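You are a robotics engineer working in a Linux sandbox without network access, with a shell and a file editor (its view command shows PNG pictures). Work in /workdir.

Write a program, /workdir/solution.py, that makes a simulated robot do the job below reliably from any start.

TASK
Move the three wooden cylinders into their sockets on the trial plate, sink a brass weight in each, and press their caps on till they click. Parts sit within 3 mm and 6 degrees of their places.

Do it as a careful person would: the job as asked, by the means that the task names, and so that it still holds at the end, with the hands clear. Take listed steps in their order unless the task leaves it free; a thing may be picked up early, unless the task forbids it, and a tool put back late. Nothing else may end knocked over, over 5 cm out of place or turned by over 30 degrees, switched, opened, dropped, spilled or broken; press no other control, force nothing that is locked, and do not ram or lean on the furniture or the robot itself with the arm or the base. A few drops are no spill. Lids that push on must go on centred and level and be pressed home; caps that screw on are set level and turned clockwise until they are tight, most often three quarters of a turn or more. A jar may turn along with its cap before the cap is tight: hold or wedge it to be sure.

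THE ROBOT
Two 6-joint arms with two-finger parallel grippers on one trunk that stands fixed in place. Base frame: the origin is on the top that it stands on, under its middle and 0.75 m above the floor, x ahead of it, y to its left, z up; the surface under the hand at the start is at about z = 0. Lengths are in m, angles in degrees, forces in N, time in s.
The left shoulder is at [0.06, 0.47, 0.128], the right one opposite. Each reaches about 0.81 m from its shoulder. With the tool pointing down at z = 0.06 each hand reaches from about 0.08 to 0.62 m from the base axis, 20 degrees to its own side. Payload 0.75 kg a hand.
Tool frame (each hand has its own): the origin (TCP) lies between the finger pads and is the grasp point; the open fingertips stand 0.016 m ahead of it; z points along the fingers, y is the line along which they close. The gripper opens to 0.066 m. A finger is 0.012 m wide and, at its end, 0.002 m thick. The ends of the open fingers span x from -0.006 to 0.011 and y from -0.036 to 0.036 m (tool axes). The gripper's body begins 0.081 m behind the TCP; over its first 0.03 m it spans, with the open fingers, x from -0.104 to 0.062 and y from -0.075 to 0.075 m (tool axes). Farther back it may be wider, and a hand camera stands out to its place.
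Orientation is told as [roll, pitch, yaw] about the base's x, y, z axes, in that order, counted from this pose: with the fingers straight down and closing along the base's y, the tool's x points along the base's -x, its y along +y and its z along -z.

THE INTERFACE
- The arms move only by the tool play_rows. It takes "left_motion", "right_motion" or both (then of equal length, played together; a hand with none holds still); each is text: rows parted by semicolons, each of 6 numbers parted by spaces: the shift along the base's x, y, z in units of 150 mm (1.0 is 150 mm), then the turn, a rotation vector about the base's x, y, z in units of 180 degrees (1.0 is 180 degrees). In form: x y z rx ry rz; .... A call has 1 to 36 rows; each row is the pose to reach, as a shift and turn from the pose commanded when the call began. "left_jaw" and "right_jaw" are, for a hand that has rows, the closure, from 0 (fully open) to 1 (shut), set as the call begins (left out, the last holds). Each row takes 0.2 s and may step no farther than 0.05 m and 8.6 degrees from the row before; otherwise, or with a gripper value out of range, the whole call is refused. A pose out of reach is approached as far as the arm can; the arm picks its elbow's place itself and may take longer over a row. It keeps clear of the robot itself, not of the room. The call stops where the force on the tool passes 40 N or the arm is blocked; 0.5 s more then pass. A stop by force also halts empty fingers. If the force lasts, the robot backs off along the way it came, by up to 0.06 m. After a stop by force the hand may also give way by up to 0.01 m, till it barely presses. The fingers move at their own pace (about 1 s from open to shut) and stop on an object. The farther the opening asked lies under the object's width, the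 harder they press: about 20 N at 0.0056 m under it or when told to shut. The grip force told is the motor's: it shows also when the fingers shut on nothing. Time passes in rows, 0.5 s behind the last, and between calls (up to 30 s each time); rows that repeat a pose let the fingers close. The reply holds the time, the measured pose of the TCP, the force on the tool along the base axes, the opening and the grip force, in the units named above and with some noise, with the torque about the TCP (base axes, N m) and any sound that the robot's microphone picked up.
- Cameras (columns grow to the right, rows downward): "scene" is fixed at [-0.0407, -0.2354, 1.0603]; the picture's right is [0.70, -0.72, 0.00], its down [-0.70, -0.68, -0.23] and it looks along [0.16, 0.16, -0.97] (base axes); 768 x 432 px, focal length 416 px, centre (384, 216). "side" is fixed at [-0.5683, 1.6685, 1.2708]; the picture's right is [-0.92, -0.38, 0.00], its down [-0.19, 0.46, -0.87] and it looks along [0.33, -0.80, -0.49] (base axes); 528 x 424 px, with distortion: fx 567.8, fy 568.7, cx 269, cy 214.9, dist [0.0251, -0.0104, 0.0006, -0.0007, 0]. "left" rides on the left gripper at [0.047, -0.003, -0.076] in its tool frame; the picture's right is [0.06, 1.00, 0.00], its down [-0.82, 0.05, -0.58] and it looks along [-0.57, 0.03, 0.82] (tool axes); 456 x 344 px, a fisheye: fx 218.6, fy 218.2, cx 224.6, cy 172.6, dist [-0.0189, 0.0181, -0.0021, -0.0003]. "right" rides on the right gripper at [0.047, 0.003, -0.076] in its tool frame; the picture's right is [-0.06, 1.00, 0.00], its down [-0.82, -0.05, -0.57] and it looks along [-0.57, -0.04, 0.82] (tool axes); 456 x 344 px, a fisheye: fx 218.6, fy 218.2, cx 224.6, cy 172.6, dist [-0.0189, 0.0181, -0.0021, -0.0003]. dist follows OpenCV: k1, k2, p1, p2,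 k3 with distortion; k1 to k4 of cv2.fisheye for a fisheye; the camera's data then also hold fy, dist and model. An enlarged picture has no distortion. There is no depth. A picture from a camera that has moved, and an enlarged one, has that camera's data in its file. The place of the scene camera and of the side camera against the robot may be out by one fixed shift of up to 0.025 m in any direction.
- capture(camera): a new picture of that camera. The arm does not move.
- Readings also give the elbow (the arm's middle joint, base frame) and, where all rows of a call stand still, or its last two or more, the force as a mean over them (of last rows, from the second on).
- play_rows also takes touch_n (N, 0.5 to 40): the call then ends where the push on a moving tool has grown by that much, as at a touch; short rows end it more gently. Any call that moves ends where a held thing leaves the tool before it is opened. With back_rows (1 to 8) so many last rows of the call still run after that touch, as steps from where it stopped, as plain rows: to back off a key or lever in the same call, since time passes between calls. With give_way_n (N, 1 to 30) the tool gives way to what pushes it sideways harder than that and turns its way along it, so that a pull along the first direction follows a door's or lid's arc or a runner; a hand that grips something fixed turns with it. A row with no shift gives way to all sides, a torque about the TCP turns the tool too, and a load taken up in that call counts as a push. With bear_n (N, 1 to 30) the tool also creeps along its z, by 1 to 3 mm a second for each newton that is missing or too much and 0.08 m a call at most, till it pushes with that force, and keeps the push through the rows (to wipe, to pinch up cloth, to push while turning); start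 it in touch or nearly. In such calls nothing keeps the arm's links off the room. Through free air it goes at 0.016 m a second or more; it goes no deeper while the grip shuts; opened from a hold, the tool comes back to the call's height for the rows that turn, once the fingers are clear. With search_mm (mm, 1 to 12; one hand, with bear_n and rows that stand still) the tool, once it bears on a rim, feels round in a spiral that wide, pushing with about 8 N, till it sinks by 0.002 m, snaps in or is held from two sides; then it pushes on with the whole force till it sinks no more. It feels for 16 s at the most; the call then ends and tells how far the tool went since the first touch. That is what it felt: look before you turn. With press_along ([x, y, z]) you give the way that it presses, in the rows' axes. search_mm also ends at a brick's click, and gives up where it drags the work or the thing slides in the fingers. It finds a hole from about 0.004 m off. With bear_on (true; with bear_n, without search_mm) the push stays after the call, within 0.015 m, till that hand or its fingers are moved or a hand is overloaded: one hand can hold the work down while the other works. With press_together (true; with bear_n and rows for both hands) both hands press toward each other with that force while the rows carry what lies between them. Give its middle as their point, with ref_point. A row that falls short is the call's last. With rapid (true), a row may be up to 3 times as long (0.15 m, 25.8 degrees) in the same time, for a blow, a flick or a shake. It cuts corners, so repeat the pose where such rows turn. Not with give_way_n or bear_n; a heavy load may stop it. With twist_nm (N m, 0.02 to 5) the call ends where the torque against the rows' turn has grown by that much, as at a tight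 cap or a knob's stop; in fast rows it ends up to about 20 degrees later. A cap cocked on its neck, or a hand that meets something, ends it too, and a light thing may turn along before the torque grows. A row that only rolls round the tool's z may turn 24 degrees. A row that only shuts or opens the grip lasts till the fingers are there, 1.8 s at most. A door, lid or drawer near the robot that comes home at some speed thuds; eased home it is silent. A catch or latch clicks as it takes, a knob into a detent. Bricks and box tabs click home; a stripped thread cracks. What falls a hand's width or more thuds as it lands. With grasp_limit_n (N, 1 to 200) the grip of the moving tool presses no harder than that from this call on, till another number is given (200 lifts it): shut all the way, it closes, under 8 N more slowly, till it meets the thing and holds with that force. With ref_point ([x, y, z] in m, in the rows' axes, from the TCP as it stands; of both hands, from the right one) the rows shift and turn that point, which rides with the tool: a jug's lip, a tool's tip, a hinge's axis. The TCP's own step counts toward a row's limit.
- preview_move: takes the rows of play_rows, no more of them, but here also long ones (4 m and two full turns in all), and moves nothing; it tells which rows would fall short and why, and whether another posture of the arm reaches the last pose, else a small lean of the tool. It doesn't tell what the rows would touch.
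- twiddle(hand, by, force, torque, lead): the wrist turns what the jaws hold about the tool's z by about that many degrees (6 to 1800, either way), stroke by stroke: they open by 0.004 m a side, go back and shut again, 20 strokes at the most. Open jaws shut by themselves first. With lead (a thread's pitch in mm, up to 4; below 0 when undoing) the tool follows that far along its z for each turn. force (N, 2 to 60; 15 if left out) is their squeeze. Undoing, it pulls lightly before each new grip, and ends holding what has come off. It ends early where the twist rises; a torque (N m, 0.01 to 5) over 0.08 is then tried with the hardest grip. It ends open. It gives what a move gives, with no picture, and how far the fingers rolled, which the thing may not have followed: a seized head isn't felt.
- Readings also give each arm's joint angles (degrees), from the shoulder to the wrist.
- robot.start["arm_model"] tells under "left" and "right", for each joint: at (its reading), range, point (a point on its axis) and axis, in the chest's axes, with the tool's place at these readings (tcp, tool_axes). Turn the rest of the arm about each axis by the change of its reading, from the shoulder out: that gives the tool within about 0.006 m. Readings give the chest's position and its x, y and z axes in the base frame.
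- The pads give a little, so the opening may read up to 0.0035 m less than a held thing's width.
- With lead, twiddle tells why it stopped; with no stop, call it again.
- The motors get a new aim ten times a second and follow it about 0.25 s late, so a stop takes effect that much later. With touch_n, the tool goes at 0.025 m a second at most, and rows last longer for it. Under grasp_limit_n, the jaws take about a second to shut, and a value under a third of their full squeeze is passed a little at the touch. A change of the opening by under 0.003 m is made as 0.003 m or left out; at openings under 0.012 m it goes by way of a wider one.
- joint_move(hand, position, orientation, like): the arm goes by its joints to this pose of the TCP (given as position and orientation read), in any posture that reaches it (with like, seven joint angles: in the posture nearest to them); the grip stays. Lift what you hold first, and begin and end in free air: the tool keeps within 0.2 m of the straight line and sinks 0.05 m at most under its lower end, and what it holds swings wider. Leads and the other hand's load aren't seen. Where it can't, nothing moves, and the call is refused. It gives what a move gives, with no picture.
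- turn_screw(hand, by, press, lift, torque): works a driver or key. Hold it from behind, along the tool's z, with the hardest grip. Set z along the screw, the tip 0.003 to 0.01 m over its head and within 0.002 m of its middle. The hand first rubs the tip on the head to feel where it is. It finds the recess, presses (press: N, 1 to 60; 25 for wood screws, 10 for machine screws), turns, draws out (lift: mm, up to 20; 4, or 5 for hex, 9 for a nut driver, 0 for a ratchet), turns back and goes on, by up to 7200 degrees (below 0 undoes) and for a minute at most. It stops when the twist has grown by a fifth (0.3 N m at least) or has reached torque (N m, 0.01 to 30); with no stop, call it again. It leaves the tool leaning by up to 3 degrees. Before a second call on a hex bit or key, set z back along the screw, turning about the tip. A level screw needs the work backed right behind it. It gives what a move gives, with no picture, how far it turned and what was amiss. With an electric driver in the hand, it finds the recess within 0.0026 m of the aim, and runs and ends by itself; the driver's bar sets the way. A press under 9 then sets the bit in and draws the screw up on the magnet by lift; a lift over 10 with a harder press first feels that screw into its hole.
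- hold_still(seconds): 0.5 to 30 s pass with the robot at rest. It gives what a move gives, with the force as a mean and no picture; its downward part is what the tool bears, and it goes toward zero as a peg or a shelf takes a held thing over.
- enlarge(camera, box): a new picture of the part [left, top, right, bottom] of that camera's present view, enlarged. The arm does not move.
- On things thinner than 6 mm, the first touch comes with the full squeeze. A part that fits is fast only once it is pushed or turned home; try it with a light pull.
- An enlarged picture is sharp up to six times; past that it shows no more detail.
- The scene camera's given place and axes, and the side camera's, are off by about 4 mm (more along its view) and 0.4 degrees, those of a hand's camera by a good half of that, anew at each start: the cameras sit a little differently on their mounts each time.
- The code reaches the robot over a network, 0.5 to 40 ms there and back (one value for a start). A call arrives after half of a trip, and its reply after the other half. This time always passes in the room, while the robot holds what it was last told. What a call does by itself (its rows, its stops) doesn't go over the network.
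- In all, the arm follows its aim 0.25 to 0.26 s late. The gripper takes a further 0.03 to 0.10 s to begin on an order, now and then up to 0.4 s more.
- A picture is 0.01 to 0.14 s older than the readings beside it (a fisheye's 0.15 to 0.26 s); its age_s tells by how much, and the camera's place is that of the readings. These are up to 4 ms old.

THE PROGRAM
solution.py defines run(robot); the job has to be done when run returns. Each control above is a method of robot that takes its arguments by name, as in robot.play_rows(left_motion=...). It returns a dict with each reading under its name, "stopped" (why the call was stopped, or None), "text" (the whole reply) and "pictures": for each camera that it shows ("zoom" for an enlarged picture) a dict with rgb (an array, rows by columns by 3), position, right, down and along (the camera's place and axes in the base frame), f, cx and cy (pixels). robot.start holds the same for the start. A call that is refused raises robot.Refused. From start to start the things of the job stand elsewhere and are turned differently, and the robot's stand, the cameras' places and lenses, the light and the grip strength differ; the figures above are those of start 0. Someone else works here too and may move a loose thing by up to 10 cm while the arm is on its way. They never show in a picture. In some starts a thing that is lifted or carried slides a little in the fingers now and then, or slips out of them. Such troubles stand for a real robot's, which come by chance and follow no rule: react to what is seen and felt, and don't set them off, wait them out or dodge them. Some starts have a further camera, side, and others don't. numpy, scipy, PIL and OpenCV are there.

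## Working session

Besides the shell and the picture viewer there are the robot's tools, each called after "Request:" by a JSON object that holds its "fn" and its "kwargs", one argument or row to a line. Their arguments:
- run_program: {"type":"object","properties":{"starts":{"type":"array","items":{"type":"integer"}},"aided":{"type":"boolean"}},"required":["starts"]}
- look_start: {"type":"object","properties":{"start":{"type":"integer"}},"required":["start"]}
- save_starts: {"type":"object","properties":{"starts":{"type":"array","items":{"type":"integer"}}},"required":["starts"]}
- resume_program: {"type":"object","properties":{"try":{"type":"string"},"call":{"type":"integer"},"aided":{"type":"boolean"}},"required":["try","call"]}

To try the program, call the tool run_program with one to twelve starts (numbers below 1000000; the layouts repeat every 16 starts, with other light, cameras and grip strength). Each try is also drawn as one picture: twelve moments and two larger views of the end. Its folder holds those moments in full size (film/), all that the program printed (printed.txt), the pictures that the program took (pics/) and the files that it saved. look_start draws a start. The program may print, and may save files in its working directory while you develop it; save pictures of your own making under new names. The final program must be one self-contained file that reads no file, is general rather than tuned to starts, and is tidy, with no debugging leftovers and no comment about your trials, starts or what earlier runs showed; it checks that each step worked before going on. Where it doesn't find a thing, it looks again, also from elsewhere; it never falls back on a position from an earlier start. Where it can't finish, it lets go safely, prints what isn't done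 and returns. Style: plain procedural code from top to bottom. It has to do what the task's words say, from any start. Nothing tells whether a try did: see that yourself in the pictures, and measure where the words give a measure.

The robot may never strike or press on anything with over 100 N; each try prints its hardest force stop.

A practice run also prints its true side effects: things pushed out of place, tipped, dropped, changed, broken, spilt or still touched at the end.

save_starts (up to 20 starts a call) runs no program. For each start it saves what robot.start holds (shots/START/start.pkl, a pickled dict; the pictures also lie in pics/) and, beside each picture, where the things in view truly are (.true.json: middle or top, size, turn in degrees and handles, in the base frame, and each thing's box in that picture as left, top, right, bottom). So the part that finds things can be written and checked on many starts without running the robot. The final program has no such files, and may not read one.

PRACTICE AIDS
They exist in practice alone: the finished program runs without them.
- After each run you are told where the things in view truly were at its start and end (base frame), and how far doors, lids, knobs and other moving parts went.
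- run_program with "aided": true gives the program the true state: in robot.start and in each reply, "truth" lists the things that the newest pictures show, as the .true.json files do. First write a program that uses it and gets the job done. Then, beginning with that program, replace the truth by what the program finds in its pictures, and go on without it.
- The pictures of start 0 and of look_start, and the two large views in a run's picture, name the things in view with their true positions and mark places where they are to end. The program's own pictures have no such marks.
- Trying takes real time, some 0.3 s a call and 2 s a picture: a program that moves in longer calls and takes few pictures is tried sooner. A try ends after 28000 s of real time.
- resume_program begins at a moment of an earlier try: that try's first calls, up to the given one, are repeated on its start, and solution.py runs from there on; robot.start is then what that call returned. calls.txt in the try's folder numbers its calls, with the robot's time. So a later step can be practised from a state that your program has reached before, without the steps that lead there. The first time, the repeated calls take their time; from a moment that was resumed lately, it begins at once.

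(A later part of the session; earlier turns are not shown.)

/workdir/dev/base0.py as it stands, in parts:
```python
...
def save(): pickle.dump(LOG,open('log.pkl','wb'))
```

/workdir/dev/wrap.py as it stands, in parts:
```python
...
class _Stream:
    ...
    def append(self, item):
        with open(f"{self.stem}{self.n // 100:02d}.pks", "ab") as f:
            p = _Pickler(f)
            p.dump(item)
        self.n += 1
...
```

View /workdir/runs/025_start410/film.png

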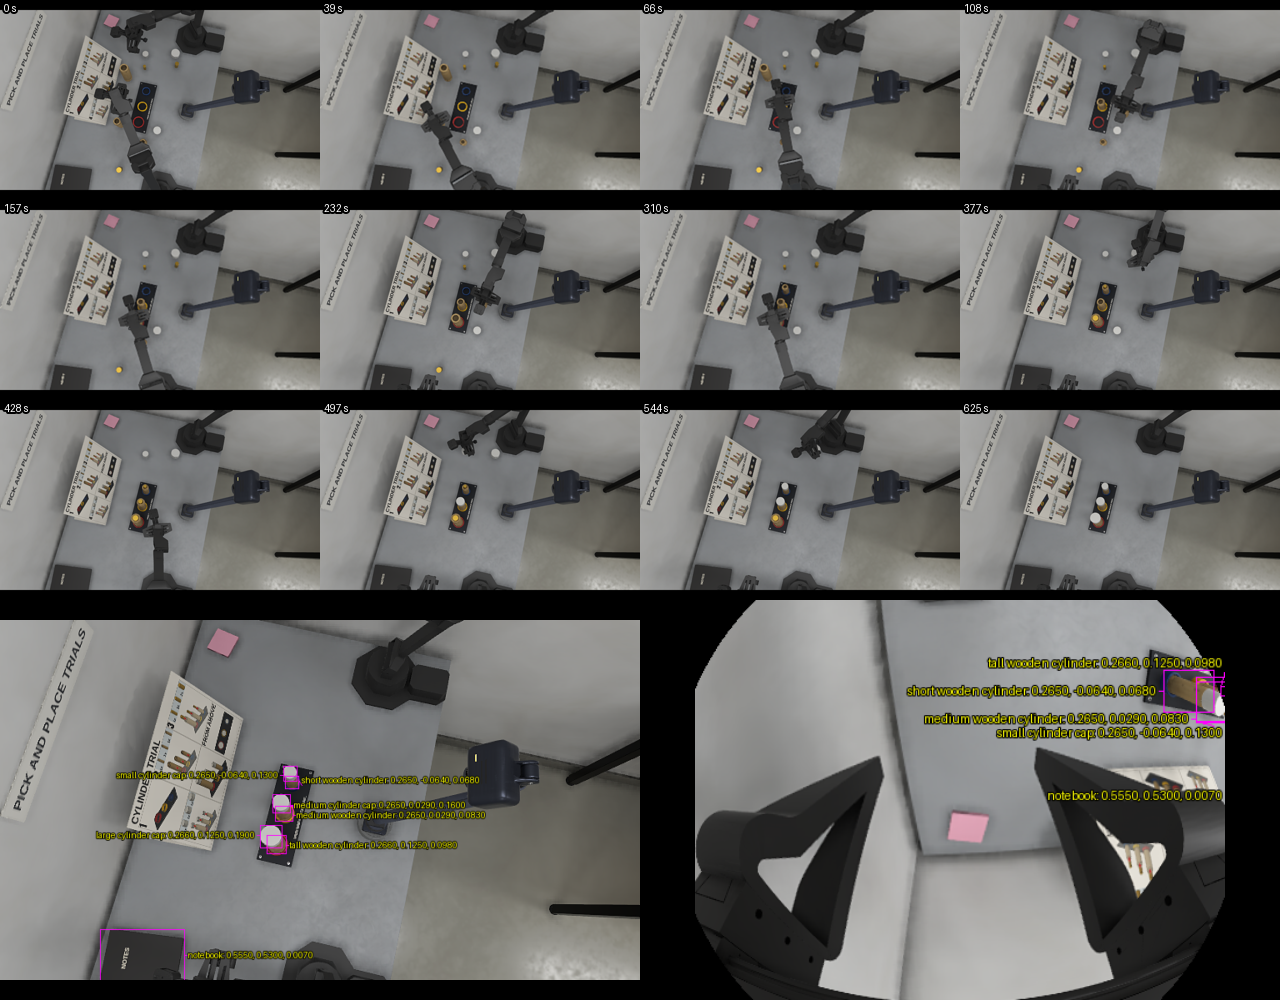

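View /workdir/runs/025_start400/film.png

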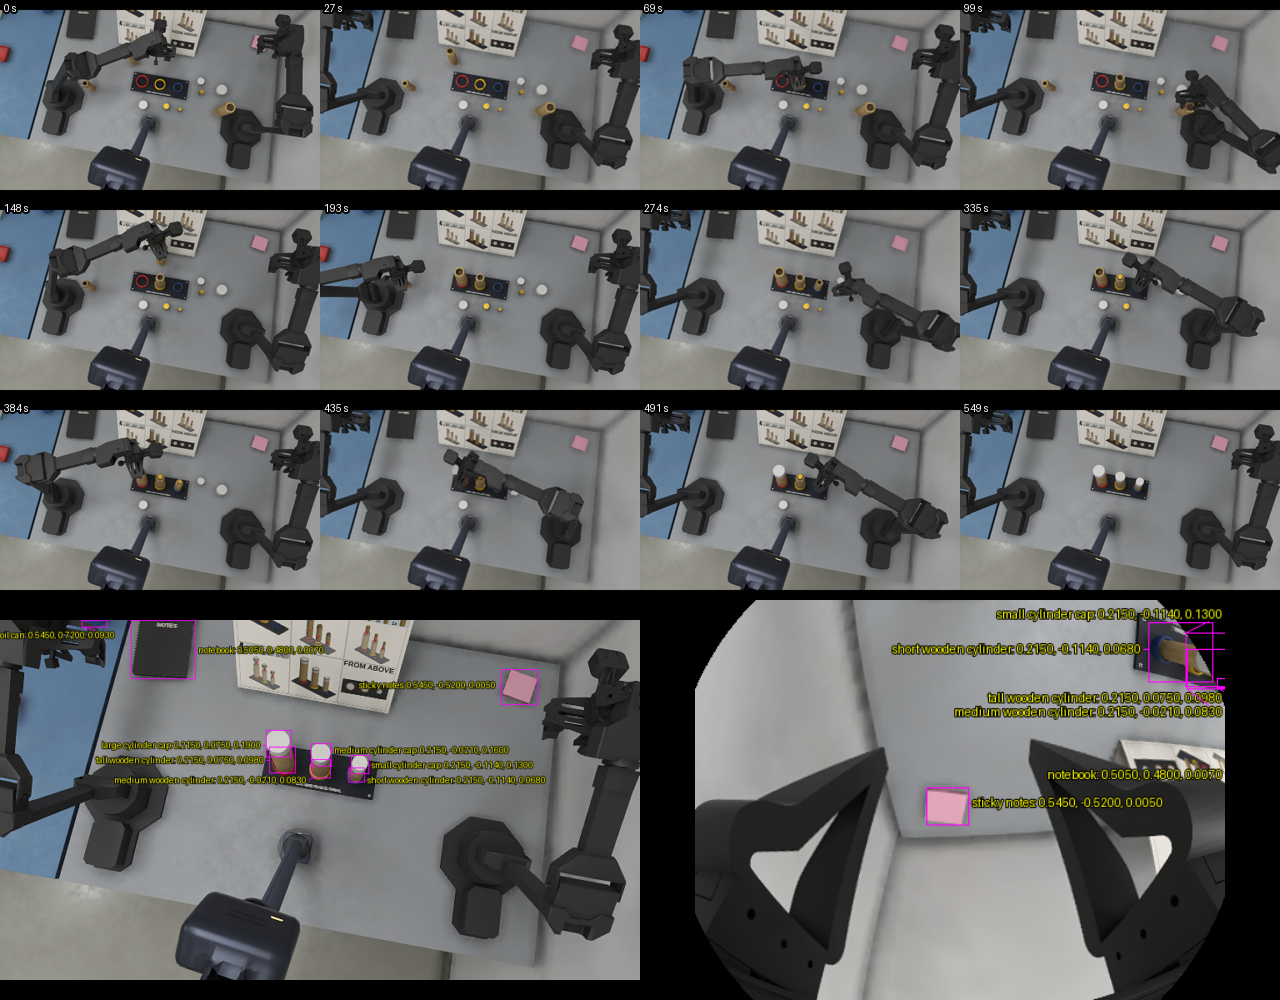

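```bash
cd /workdir && cp solution.py /tmp/solution_025.py && ls runs/025_start410 && ls runs/025_start410/pics | wc -l && ls runs/025_start410/pics | tail -70 | tr '\n' ' ' && tail -5 runs/025_start410/calls.txt | cut -c1-250
```

```text
calls.txt
film
film.png
pics
printed.txt
solution.py
352
525_right.json 525_right.png 527_right.json 527_right.png 529_right.json 529_right.png 535_right.json 535_right.png 536_scene.json 536_scene.png 538_right.json 538_right.png 541_right.json 541_right.png 542_zoom.json 542_zoom.png 545_right.json 545_right.png 546_zoom.json 546_zoom.png 572_right.json 572_right.png 573_zoom.json 573_zoom.png 574_scene.json 574_scene.png 578_right.json 578_right.png 580_right.json 580_right.png 582_right.json 582_right.png 587_right.json 587_right.png 588_scene.json 588_scene.png 590_right.json 590_right.png 592_right.json 592_right.png 594_right.json 594_right.png 609_right.json 609_right.png 610_scene.json 610_scene.png 615_left.json 615_left.png 619_left.json 619_left.png 621_left.json 621_left.png 628_left.json 628_left.png 629_scene.json 629_scene.png 631_left.json 631_left.png 635_left.json 635_left.png 636_zoom.json 636_zoom.png 639_left.json 639_left.png 640_zoom.json 640_zoom.png 664_left.json 664_left.png 665_zoom.json 665_zoom.png 624 619.0 s play_rows
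625 620.9 s play_rows
626 621.1 s capture
627 621.1 s enlarge
628 624.8 s play_rows
```

```bash
cd /workdir && ls runs/025_start410/film && python - <<'E'
from PIL import Image
import glob
fs=sorted(glob.glob('runs/025_start410/film/*'))
ims=[]
for f in fs[7:10]:
    im=Image.open(f).convert('RGB'); w,h=im.size
    ims.append(im.crop((int(w*0.37),int(h*0.36),int(w*0.53),int(h*0.72))).resize((420,530),Image.LANCZOS))
o=Image.new('RGB',(1260,530))
for k,i in enumerate(ims): o.paste(i,(420*k,0))
o.save('tmp/o.png')
E
```

```text
00_0s.png
01_39s.png
02_66s.png
03_108s.png
04_157s.png
05_232s.png
06_310s.png
07_377s.png
08_428s.png
09_497s.png
10_544s.png
11_625s.png
```

View /workdir/tmp/o.png

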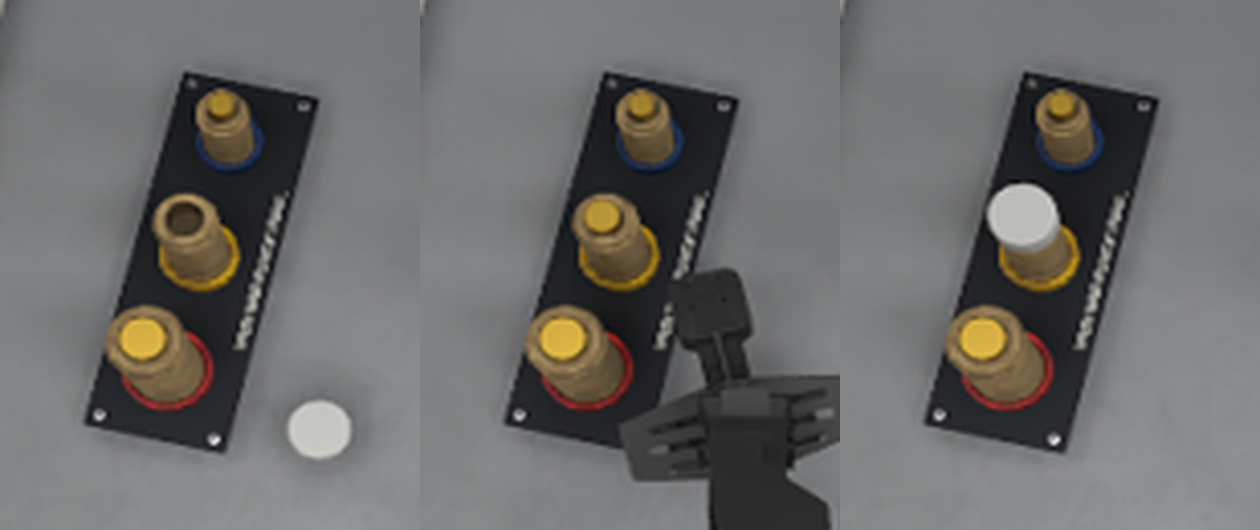

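```bash
cd /workdir && python - <<'E'
from PIL import Image, ImageDraw
import glob
def sheet(run, sel):
    fs=sorted(glob.glob(f'runs/{run}/pics/*_scene.png'))
    print(run,[f.split('/')[-1][:3] for f in fs])
    return [fs[k] for k in sel]
a=sheet('025_start400',[-7,-6,-5,-4,-3,-2]); b=sheet('025_start410',[9,10,11,12,13,14])
o=Image.new('RGB',(3*512,4*288))
for k,f in enumerate(a+b):
    im=Image.open(f).convert('RGB').resize((512,288)); ImageDraw.Draw(im).text((4,4),f[5:],fill='yellow'); o.paste(im,(512*(k%3),288*(k//3)))
o.save('tmp/o.png')
E
```

```text
025_start400 ['000', '004', '024', '044', '097', '116', '140', '159', '196', '211', '229', '246', '276', '292', '324', '338', '362', '382', '409', '422', '436', '475', '489', '520', '536']
025_start410 ['000', '004', '024', '048', '089', '108', '130', '151', '191', '210', '230', '246', '289', '302', '318', '346', '364', '395', '410', '440', '458', '520', '536', '574', '588', '610', '629']
```

View /workdir/tmp/o.png

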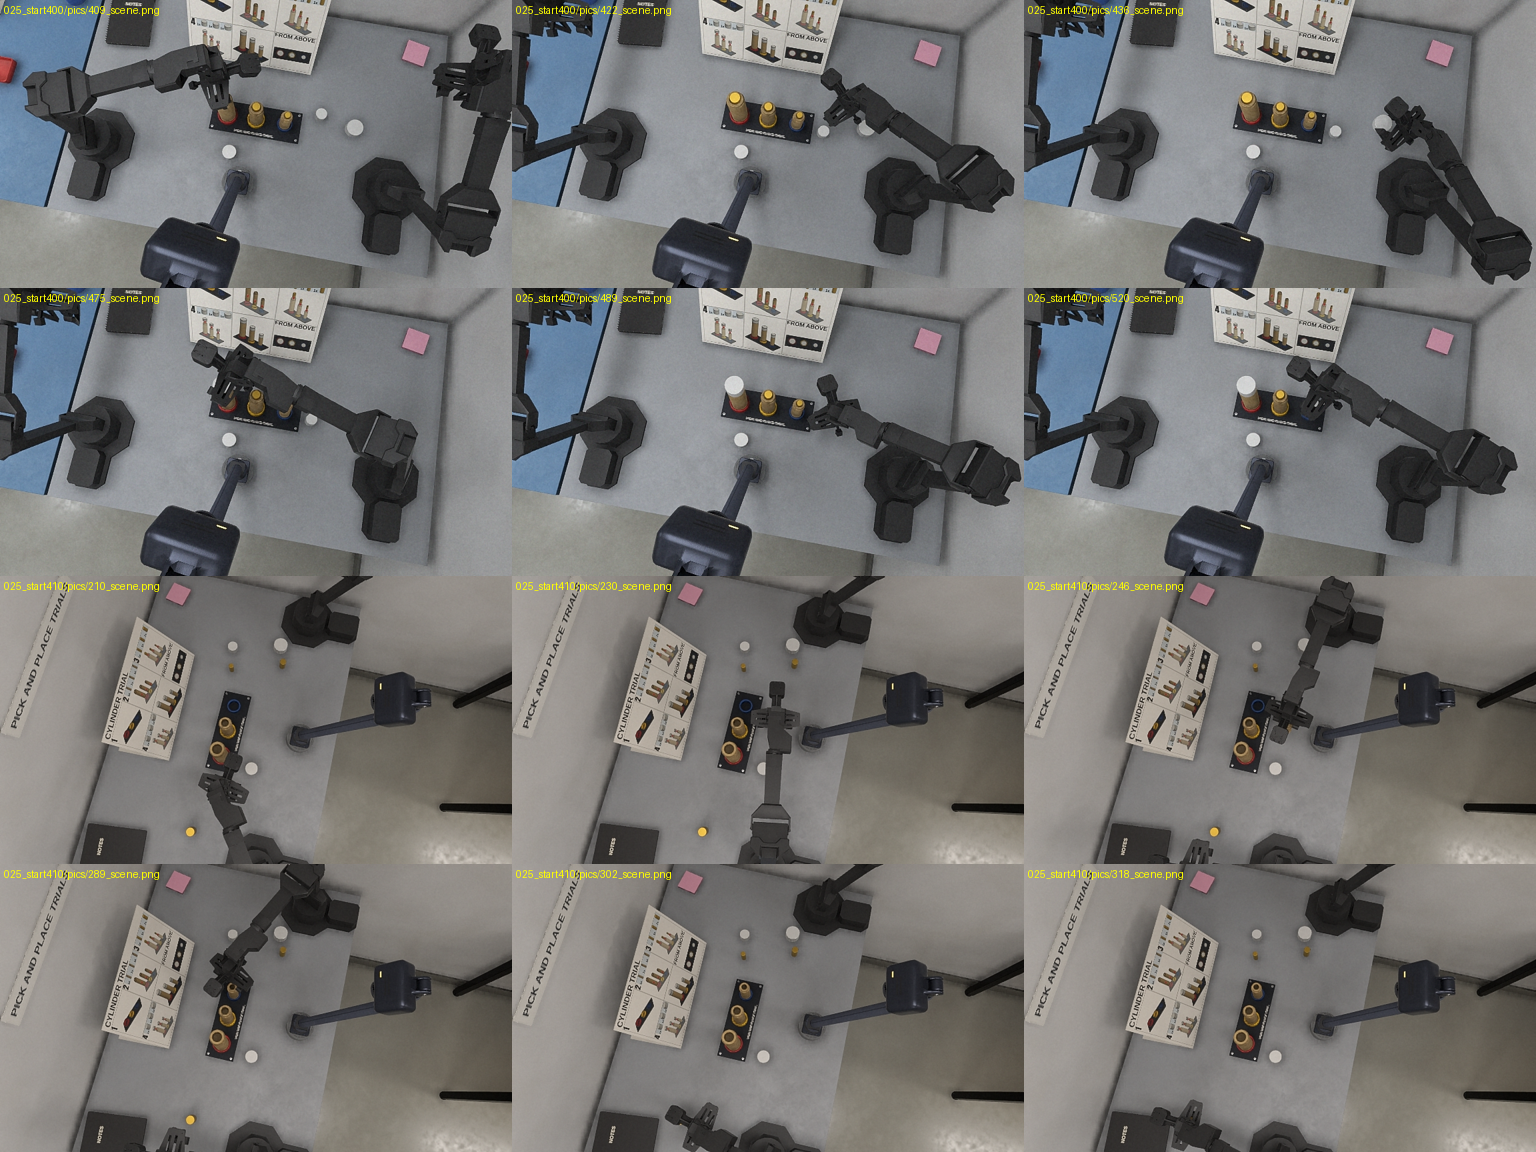

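Request:
{"fn": "run_program", "kwargs": {
  "starts": [412,413,414,415,70001,70003,70006,70009,70012,70013,70014,70015]
}}

```text
start 412: the program ran to its end; ended at 557 s after 552 calls; force stops 0; side effects: none; picture: runs/026_start412/film.png
truly, at the start (base frame, m): tall wooden cylinder middle [0.226, -0.105, 0.09], turned 111.0 degrees; large brass weight middle [0.435, 0.08, 0.026], turned 58.0 degrees; medium wooden cylinder middle [0.21, 0.187, 0.075], turned 59.0 degrees; medium brass weight middle [0.418, -0.119, 0.026], turned 65.0 degrees; short wooden cylinder middle [0.196, 0.006, 0.06], turned 68.0 degrees; small brass weight middle [0.405, -0.258, 0.026], turned 144.0 degrees; large cylinder cap middle [0.061, -0.171, 0.016], turned -91.0 degrees; medium cylinder cap middle [0.361, 0.255, 0.016], turned -50.0 degrees; small cylinder cap middle [0.421, -0.046, 0.016], turned 41.0 degrees; leaflet middle [0.614, -0.046, 0.133], turned -91.0 degrees
truly, at the end (base frame, m): tall wooden cylinder middle [0.315, 0.075, 0.098], turned 149.0 degrees; large brass weight middle [0.315, 0.075, 0.176], turned 117.0 degrees; medium wooden cylinder middle [0.315, -0.02, 0.083], turned 58.0 degrees; medium brass weight middle [0.315, -0.02, 0.146], turned 5.0 degrees; short wooden cylinder middle [0.315, -0.114, 0.068], turned -142.0 degrees; small brass weight middle [0.315, -0.114, 0.116], turned 157.0 degrees; large cylinder cap middle [0.315, 0.075, 0.19], turned -48.0 degrees; medium cylinder cap middle [0.315, -0.02, 0.16], turned -105.0 degrees; small cylinder cap middle [0.315, -0.114, 0.13], turned 63.0 degrees
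All three cylinders are in their sockets, weighted and capped.

start 413: the program ran to its end; ended at 658 s after 644 calls; force stops 0; side effects: none; picture: runs/026_start413/film.png
truly, at the start (base frame, m): tall wooden cylinder middle [0.353, -0.322, 0.09], turned 124.0 degrees; large brass weight middle [0.515, 0.272, 0.026], turned -108.0 degrees; medium wooden cylinder middle [0.183, 0.11, 0.075], turned -141.0 degrees; medium brass weight middle [0.201, -0.479, 0.026], turned -122.0 degrees; short wooden cylinder middle [0.312, 0.229, 0.06], turned 87.0 degrees; small brass weight middle [0.347, -0.398, 0.026], turned 70.0 degrees; large cylinder cap middle [0.383, -0.205, 0.016], turned -33.0 degrees; medium cylinder cap middle [0.202, -0.081, 0.016], turned -20.0 degrees; small cylinder cap middle [0.12, -0.136, 0.016], turned -159.0 degrees; leaflet middle [0.606, -0.044, 0.133], turned -91.0 degrees; sticky notes middle [0.645, -0.52, 0.005], turned -102.0 degrees
truly, at the end (base frame, m): tall wooden cylinder middle [0.316, 0.075, 0.098], turned -160.0 degrees; large brass weight middle [0.316, 0.075, 0.176], turned -141.0 degrees; medium wooden cylinder middle [0.316, -0.02, 0.083], turned -133.0 degrees; medium brass weight middle [0.316, -0.019, 0.146], turned 3.0 degrees; short wooden cylinder middle [0.315, -0.114, 0.068], turned 19.0 degrees; small brass weight middle [0.315, -0.114, 0.116], turned 111.0 degrees; large cylinder cap middle [0.316, 0.075, 0.19], turned -19.0 degrees; medium cylinder cap middle [0.316, -0.02, 0.16], turned -151.0 degrees; small cylinder cap middle [0.315, -0.114, 0.13], turned 178.0 degrees
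Trouble: stopped in row 6 (right hand): the held thing left the tool; the commanded pose is now the measured one
All three cylinders are in their sockets, weighted and capped.

start 414: the program ran to its end; ended at 592 s after 555 calls; force stops 0; side effects: none; picture: runs/026_start414/film.png
truly, at the start (base frame, m): tall wooden cylinder middle [0.082, -0.287, 0.09], turned -32.0 degrees; large brass weight middle [0.089, 0.168, 0.026], turned 0.0 degrees; medium wooden cylinder middle [0.241, 0.194, 0.075], turned -80.0 degrees; medium brass weight middle [0.248, -0.221, 0.026], turned -42.0 degrees; short wooden cylinder middle [0.119, 0.228, 0.06], turned -45.0 degrees; small brass weight middle [0.427, -0.322, 0.026], turned -145.0 degrees; large cylinder cap middle [0.195, -0.409, 0.016], turned 133.0 degrees; medium cylinder cap middle [0.328, 0.092, 0.016], turned -58.0 degrees; small cylinder cap middle [0.339, -0.092, 0.016], turned 89.0 degrees; leaflet middle [0.493, 0.052, 0.133], turned -88.0 degrees; sticky notes middle [0.545, -0.52, 0.005], turned -102.0 degrees
truly, at the end (base frame, m): tall wooden cylinder middle [0.215, 0.074, 0.098], turned -14.0 degrees; large brass weight middle [0.214, 0.074, 0.176], turned 15.0 degrees; medium wooden cylinder middle [0.215, -0.021, 0.083], turned -95.0 degrees; medium brass weight middle [0.215, -0.02, 0.146], turned -24.0 degrees; short wooden cylinder middle [0.215, -0.114, 0.068], turned 20.0 degrees; small brass weight middle [0.215, -0.114, 0.116], turned -102.0 degrees; large cylinder cap middle [0.215, 0.074, 0.19], turned 87.0 degrees; medium cylinder cap middle [0.215, -0.021, 0.16], turned -6.0 degrees; small cylinder cap middle [0.215, -0.114, 0.13], turned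 101.0 degrees; notebook middle [0.505, 0.48, 0.007], turned -84.0 degrees; sticky notes middle [0.545, -0.52, 0.005], turned -102.0 degrees; oil can middle [0.545, 0.721, 0.093], turned -75.0 degrees
All three cylinders are in their sockets, weighted and capped.

start 415: the program ran to its end; ended at 515 s after 508 calls; force stops 0; side effects: none; picture: runs/026_start415/film.png
truly, at the start (base frame, m): tall wooden cylinder middle [0.191, -0.326, 0.09], turned -75.0 degrees; large brass weight middle [0.24, 0.026, 0.026], turned 24.0 degrees; medium wooden cylinder middle [0.2, -0.091, 0.075], turned -47.0 degrees; medium brass weight middle [0.226, -0.444, 0.026], turned -161.0 degrees; short wooden cylinder middle [0.169, 0.264, 0.06], turned 102.0 degrees; small brass weight middle [0.28, -0.296, 0.026], turned 148.0 degrees; large cylinder cap middle [0.161, -0.238, 0.016], turned 174.0 degrees; medium cylinder cap middle [0.08, 0.249, 0.016], turned -120.0 degrees; small cylinder cap middle [0.082, -0.259, 0.016], turned -51.0 degrees; notebook middle [0.405, 0.48, 0.007], turned -84.0 degrees; oil can middle [0.445, 0.72, 0.093], turned -75.0 degrees; sticky notes middle [0.445, -0.52, 0.005], turned -102.0 degrees; leaflet middle [0.39, -0.011, 0.133], turned -94.0 degrees
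truly, at the end (base frame, m): tall wooden cylinder middle [0.116, 0.076, 0.098], turned -80.0 degrees; large brass weight middle [0.115, 0.075, 0.176], turned -76.0 degrees; medium wooden cylinder middle [0.115, -0.021, 0.083], turned -34.0 degrees; medium brass weight middle [0.115, -0.02, 0.146], turned -64.0 degrees; short wooden cylinder middle [0.115, -0.114, 0.068], turned 16.0 degrees; small brass weight middle [0.115, -0.115, 0.116], turned 153.0 degrees; large cylinder cap middle [0.116, 0.076, 0.19], turned -129.0 degrees; medium cylinder cap middle [0.115, -0.021, 0.16], turned -117.0 degrees; small cylinder cap middle [0.115, -0.114, 0.13], turned 15.0 degrees; notebook middle [0.405, 0.48, 0.007], turned -84.0 degrees; sticky notes middle [0.445, -0.52, 0.005], turned -102.0 degrees; oil can middle [0.445, 0.72, 0.093], turned -75.0 degrees
Trouble: stopped in row 6 (left hand): the held thing left the tool; the commanded pose is now the measured one
All three cylinders are in their sockets, weighted and capped.

start 70001: the program ran to its end; ended at 591 s after 579 calls; force stops 0; side effects: none; picture: runs/026_start70001/film.png
truly, at the start (base frame, m): tall wooden cylinder middle [0.3, -0.245, 0.09], turned 148.0 degrees; large brass weight middle [0.292, 0.081, 0.026], turned 106.0 degrees; medium wooden cylinder middle [0.225, 0.258, 0.075], turned -36.0 degrees; medium brass weight middle [0.384, -0.284, 0.026], turned 19.0 degrees; short wooden cylinder middle [0.356, 0.311, 0.06], turned -57.0 degrees; small brass weight middle [0.071, -0.188, 0.026], turned -111.0 degrees; large cylinder cap middle [0.15, -0.283, 0.016], turned -159.0 degrees; medium cylinder cap middle [-0.015, 0.199, 0.016], turned 78.0 degrees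; small cylinder cap middle [0.006, -0.15, 0.016], turned 34.0 degrees; leaflet middle [0.506, -0.003, 0.133], turned -88.0 degrees; notebook middle [0.505, 0.48, 0.007], turned -84.0 degrees
truly, at the end (base frame, m): tall wooden cylinder middle [0.215, 0.075, 0.098], turned -176.0 degrees; large brass weight middle [0.215, 0.075, 0.176], turned 177.0 degrees; medium wooden cylinder middle [0.216, -0.021, 0.083], turned -55.0 degrees; medium brass weight middle [0.216, -0.02, 0.146], turned 91.0 degrees; short wooden cylinder middle [0.216, -0.114, 0.068], turned -101.0 degrees; small brass weight middle [0.215, -0.114, 0.116], turned -134.0 degrees; large cylinder cap middle [0.215, 0.075, 0.19], turned 170.0 degrees; medium cylinder cap middle [0.216, -0.021, 0.16], turned 134.0 degrees; small cylinder cap middle [0.216, -0.114, 0.13], turned 40.0 degrees; notebook middle [0.505, 0.48, 0.007], turned -84.0 degrees; sticky notes middle [0.545, -0.52, 0.005], turned -102.0 degrees; oil can middle [0.545, 0.721, 0.093], turned -75.0 degrees
Trouble: the medium cap is not where it was
All three cylinders are in their sockets, weighted and capped.

start 70003: the program ran to its end; ended at 754 s after 714 calls; force stops 0; side effects: none; picture: runs/026_start70003/film.png
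truly, at the start (base frame, m): tall wooden cylinder middle [0.323, -0.375, 0.09], turned 158.0 degrees; large brass weight middle [0.201, 0.29, 0.026], turned 10.0 degrees; medium wooden cylinder middle [0.409, -0.071, 0.075], turned 19.0 degrees; medium brass weight middle [0.425, -0.203, 0.026], turned -148.0 degrees; short wooden cylinder middle [0.426, 0.282, 0.06], turned 92.0 degrees; small brass weight middle [0.435, -0.158, 0.026], turned 21.0 degrees; large cylinder cap middle [0.108, -0.281, 0.016], turned -22.0 degrees; medium cylinder cap middle [0.341, 0.253, 0.016], turned 145.0 degrees; small cylinder cap middle [0.189, -0.347, 0.016], turned 79.0 degrees; notebook middle [0.605, 0.48, 0.007], turned -84.0 degrees; oil can middle [0.645, 0.72, 0.093], turned -75.0 degrees; sticky notes middle [0.645, -0.52, 0.005], turned -102.0 degrees; leaflet middle [0.567, -0.1, 0.133], turned -88.0 degrees
truly, at the end (base frame, m): tall wooden cylinder middle [0.315, 0.074, 0.098], turned -117.0 degrees; large brass weight middle [0.315, 0.073, 0.176], turned 3.0 degrees; medium wooden cylinder middle [0.316, -0.02, 0.083], turned 30.0 degrees; medium brass weight middle [0.316, -0.019, 0.146], turned -127.0 degrees; short wooden cylinder middle [0.315, -0.115, 0.068], turned 10.0 degrees; small brass weight middle [0.316, -0.114, 0.116], turned 114.0 degrees; large cylinder cap middle [0.315, 0.074, 0.19], turned 19.0 degrees; medium cylinder cap middle [0.316, -0.02, 0.16], turned 127.0 degrees; small cylinder cap middle [0.315, -0.115, 0.13], turned 62.0 degrees
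Trouble: stopped in row 5 (right hand): the held thing left the tool; the commanded pose is now the measured one
Trouble: stopped in row 6 (right hand): the held thing left the tool; the commanded pose is now the measured one
Trouble: stopped in row 6 (right hand): the held thing left the tool; the commanded pose is now the measured one
All three cylinders are in their sockets, weighted and capped.

start 70006: the program ran to its end; ended at 571 s after 560 calls; force stops 0; side effects: none; picture: runs/026_start70006/film.png
truly, at the start (base frame, m): tall wooden cylinder middle [0.132, -0.021, 0.09], turned -130.0 degrees; large brass weight middle [0.418, 0.042, 0.026], turned 149.0 degrees; medium wooden cylinder middle [0.405, 0.167, 0.075], turned 179.0 degrees; medium brass weight middle [0.158, -0.306, 0.026], turned -130.0 degrees; short wooden cylinder middle [0.068, 0.121, 0.06], turned 158.0 degrees; small brass weight middle [0.337, -0.218, 0.026], turned -109.0 degrees; large cylinder cap middle [0.438, -0.171, 0.016], turned -25.0 degrees; medium cylinder cap middle [0.287, 0.341, 0.016], turned -135.0 degrees; small cylinder cap middle [0.342, -0.482, 0.016], turned -36.0 degrees; leaflet middle [0.6, -0.005, 0.133], turned -91.0 degrees
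truly, at the end (base frame, m): tall wooden cylinder middle [0.314, 0.075, 0.098], turned -104.0 degrees; large brass weight middle [0.315, 0.075, 0.176], turned -153.0 degrees; medium wooden cylinder middle [0.316, -0.02, 0.083], turned 135.0 degrees; medium brass weight middle [0.316, -0.02, 0.146], turned 150.0 degrees; short wooden cylinder middle [0.315, -0.115, 0.068], turned 123.0 degrees; small brass weight middle [0.315, -0.115, 0.116], turned -109.0 degrees; large cylinder cap middle [0.314, 0.075, 0.19], turned 38.0 degrees; medium cylinder cap middle [0.316, -0.02, 0.16], turned -166.0 degrees; small cylinder cap middle [0.315, -0.115, 0.13], turned 21.0 degrees
Trouble: stopped in row 7 (right hand): the held thing left the tool; the commanded pose is now the measured one
All three cylinders are in their sockets, weighted and capped.

start 70009: the program ran to its end; ended at 585 s after 582 calls; force stops 0; side effects: none; picture: runs/026_start70009/film.png
truly, at the start (base frame, m): tall wooden cylinder middle [0.272, -0.377, 0.09], turned -37.0 degrees; large brass weight middle [0.212, 0.158, 0.026], turned 54.0 degrees; medium wooden cylinder middle [0.288, 0.228, 0.075], turned 63.0 degrees; medium brass weight middle [0.293, -0.489, 0.026], turned 29.0 degrees; short wooden cylinder middle [0.342, 0.354, 0.06], turned 67.0 degrees; small brass weight middle [0.31, -0.217, 0.026], turned -40.0 degrees; large cylinder cap middle [0.407, -0.149, 0.016], turned 158.0 degrees; medium cylinder cap middle [0.205, 0.356, 0.016], turned -19.0 degrees; small cylinder cap middle [0.279, -0.276, 0.016], turned -49.0 degrees; leaflet middle [0.566, -0.116, 0.133], turned -86.0 degrees
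truly, at the end (base frame, m): tall wooden cylinder middle [0.315, 0.074, 0.098], turned 41.0 degrees; large brass weight middle [0.315, 0.074, 0.176], turned 82.0 degrees; medium wooden cylinder middle [0.316, -0.021, 0.083], turned 43.0 degrees; medium brass weight middle [0.315, -0.021, 0.146], turned 94.0 degrees; short wooden cylinder middle [0.315, -0.114, 0.068], turned -24.0 degrees; small brass weight middle [0.316, -0.114, 0.116], turned -30.0 degrees; large cylinder cap middle [0.315, 0.074, 0.19], turned -21.0 degrees; medium cylinder cap middle [0.316, -0.021, 0.16], turned 83.0 degrees; small cylinder cap middle [0.315, -0.114, 0.13], turned -36.0 degrees
All three cylinders are in their sockets, weighted and capped.

start 70012: the program ran to its end; ended at 586 s after 591 calls; force stops 0; side effects: none; picture: runs/026_start70012/film.png
truly, at the start (base frame, m): tall wooden cylinder middle [0.226, -0.105, 0.09], turned 111.0 degrees; large brass weight middle [0.435, 0.08, 0.026], turned 58.0 degrees; medium wooden cylinder middle [0.21, 0.187, 0.075], turned 59.0 degrees; medium brass weight middle [0.418, -0.119, 0.026], turned 65.0 degrees; short wooden cylinder middle [0.196, 0.006, 0.06], turned 68.0 degrees; small brass weight middle [0.405, -0.258, 0.026], turned 144.0 degrees; large cylinder cap middle [0.061, -0.171, 0.016], turned -91.0 degrees; medium cylinder cap middle [0.361, 0.255, 0.016], turned -50.0 degrees; small cylinder cap middle [0.421, -0.046, 0.016], turned 41.0 degrees; leaflet middle [0.614, -0.046, 0.133], turned -91.0 degrees
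truly, at the end (base frame, m): tall wooden cylinder middle [0.315, 0.074, 0.098], turned 146.0 degrees; large brass weight middle [0.315, 0.074, 0.176], turned 115.0 degrees; medium wooden cylinder middle [0.315, -0.02, 0.083], turned 58.0 degrees; medium brass weight middle [0.316, -0.02, 0.146], turned 9.0 degrees; short wooden cylinder middle [0.316, -0.114, 0.068], turned -141.0 degrees; small brass weight middle [0.316, -0.115, 0.116], turned 167.0 degrees; large cylinder cap middle [0.315, 0.074, 0.19], turned -49.0 degrees; medium cylinder cap middle [0.315, -0.02, 0.16], turned -105.0 degrees; small cylinder cap middle [0.316, -0.114, 0.13], turned 132.0 degrees
Trouble: the small cap is not where it was
All three cylinders are in their sockets, weighted and capped.

start 70013: the program ran to its end; ended at 648 s after 629 calls; force stops 0; side effects: none; picture: runs/026_start70013/film.png
truly, at the start (base frame, m): tall wooden cylinder middle [0.353, -0.322, 0.09], turned 124.0 degrees; large brass weight middle [0.515, 0.272, 0.026], turned -108.0 degrees; medium wooden cylinder middle [0.183, 0.11, 0.075], turned -141.0 degrees; medium brass weight middle [0.201, -0.479, 0.026], turned -122.0 degrees; short wooden cylinder middle [0.312, 0.229, 0.06], turned 87.0 degrees; small brass weight middle [0.347, -0.398, 0.026], turned 70.0 degrees; large cylinder cap middle [0.383, -0.205, 0.016], turned -33.0 degrees; medium cylinder cap middle [0.202, -0.081, 0.016], turned -20.0 degrees; small cylinder cap middle [0.12, -0.136, 0.016], turned -159.0 degrees; leaflet middle [0.606, -0.044, 0.133], turned -91.0 degrees
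truly, at the end (base frame, m): tall wooden cylinder middle [0.316, 0.076, 0.098], turned -162.0 degrees; large brass weight middle [0.317, 0.075, 0.176], turned -140.0 degrees; medium wooden cylinder middle [0.316, -0.02, 0.083], turned -133.0 degrees; medium brass weight middle [0.316, -0.019, 0.146], turned 4.0 degrees; short wooden cylinder middle [0.316, -0.115, 0.068], turned 23.0 degrees; small brass weight middle [0.315, -0.114, 0.116], turned 110.0 degrees; large cylinder cap middle [0.316, 0.076, 0.19], turned -21.0 degrees; medium cylinder cap middle [0.316, -0.02, 0.16], turned -150.0 degrees; small cylinder cap middle [0.316, -0.115, 0.13], turned 175.0 degrees
All three cylinders are in their sockets, weighted and capped.

start 70014: the program ran to its end; ended at 579 s after 573 calls; force stops 0; side effects: none; picture: runs/026_start70014/film.png
truly, at the start (base frame, m): tall wooden cylinder middle [0.082, -0.287, 0.09], turned -32.0 degrees; large brass weight middle [0.089, 0.168, 0.026], turned 0.0 degrees; medium wooden cylinder middle [0.241, 0.194, 0.075], turned -80.0 degrees; medium brass weight middle [0.248, -0.221, 0.026], turned -42.0 degrees; short wooden cylinder middle [0.119, 0.228, 0.06], turned -45.0 degrees; small brass weight middle [0.427, -0.322, 0.026], turned -145.0 degrees; large cylinder cap middle [0.195, -0.409, 0.016], turned 133.0 degrees; medium cylinder cap middle [0.328, 0.092, 0.016], turned -58.0 degrees; small cylinder cap middle [0.339, -0.092, 0.016], turned 89.0 degrees; leaflet middle [0.493, 0.052, 0.133], turned -88.0 degrees
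truly, at the end (base frame, m): tall wooden cylinder middle [0.216, 0.075, 0.098], turned -18.0 degrees; large brass weight middle [0.216, 0.075, 0.176], turned 15.0 degrees; medium wooden cylinder middle [0.215, -0.021, 0.083], turned -88.0 degrees; medium brass weight middle [0.216, -0.021, 0.146], turned -24.0 degrees; short wooden cylinder middle [0.215, -0.115, 0.068], turned 29.0 degrees; small brass weight middle [0.214, -0.116, 0.116], turned -101.0 degrees; large cylinder cap middle [0.216, 0.075, 0.19], turned 81.0 degrees; medium cylinder cap middle [0.215, -0.021, 0.16], turned -6.0 degrees; small cylinder cap middle [0.215, -0.115, 0.13], turned 102.0 degrees; notebook middle [0.505, 0.48, 0.007], turned -84.0 degrees; sticky notes middle [0.545, -0.52, 0.005], turned -102.0 degrees
Trouble: the large cap is not where it was
All three cylinders are in their sockets, weighted and capped.

start 70015: the program ran to its end; ended at 523 s after 528 calls; force stops 0; side effects: none; picture: runs/026_start70015/film.png
truly, at the start (base frame, m): tall wooden cylinder middle [0.191, -0.326, 0.09], turned -75.0 degrees; large brass weight middle [0.24, 0.026, 0.026], turned 24.0 degrees; medium wooden cylinder middle [0.2, -0.091, 0.075], turned -47.0 degrees; medium brass weight middle [0.227, -0.444, 0.026], turned -161.0 degrees; short wooden cylinder middle [0.169, 0.264, 0.06], turned 102.0 degrees; small brass weight middle [0.28, -0.296, 0.026], turned 148.0 degrees; large cylinder cap middle [0.162, -0.238, 0.016], turned 174.0 degrees; medium cylinder cap middle [0.079, 0.249, 0.016], turned -120.0 degrees; small cylinder cap middle [0.083, -0.259, 0.016], turned -51.0 degrees; notebook middle [0.405, 0.48, 0.007], turned -84.0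 degrees; oil can middle [0.445, 0.72, 0.093], turned -75.0 degrees; sticky notes middle [0.445, -0.52, 0.005], turned -102.0 degrees; leaflet middle [0.39, -0.011, 0.133], turned -94.0 degrees
truly, at the end (base frame, m): tall wooden cylinder middle [0.115, 0.076, 0.098], turned -83.0 degrees; large brass weight middle [0.116, 0.075, 0.176], turned 11.0 degrees; medium wooden cylinder middle [0.115, -0.019, 0.083], turned -34.0 degrees; short wooden cylinder middle [0.115, -0.115, 0.068], turned 105.0 degrees; small brass weight middle [0.115, -0.115, 0.116], turned 159.0 degrees; large cylinder cap middle [0.115, 0.076, 0.19], turned -130.0 degrees; medium cylinder cap middle [0.115, -0.019, 0.16], turned -118.0 degrees; small cylinder cap middle [0.115, -0.115, 0.13], turned -124.0 degrees; notebook middle [0.405, 0.48, 0.007], turned -84.0 degrees; sticky notes middle [0.445, -0.52, 0.005], turned -102.0 degrees; oil can middle [0.445, 0.72, 0.093], turned -75.0 degrees
All three cylinders are in their sockets, weighted and capped.
```

```bash
cd /workdir && ls runs/026_start70015/film && python - <<'E'
from PIL import Image, ImageDraw
import glob
fs=sorted(glob.glob('runs/026_start70015/pics/*_scene.png'))[-8:]+[sorted(glob.glob('runs/026_start70015/film/*'))[-1]]
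o=Image.new('RGB',(3*640,3*360))
for k,f in enumerate(fs):
    im=Image.open(f).convert('RGB').resize((640,360)); ImageDraw.Draw(im).text((4,4),f[5:],fill='yellow'); o.paste(im,(640*(k%3),360*(k//3)))
o.save('tmp/o.png')
E
```

```text
00_0s.png
01_31s.png
02_63s.png
03_100s.png
04_137s.png
05_180s.png
06_236s.png
07_302s.png
08_374s.png
09_429s.png
10_468s.png
11_523s.png
```

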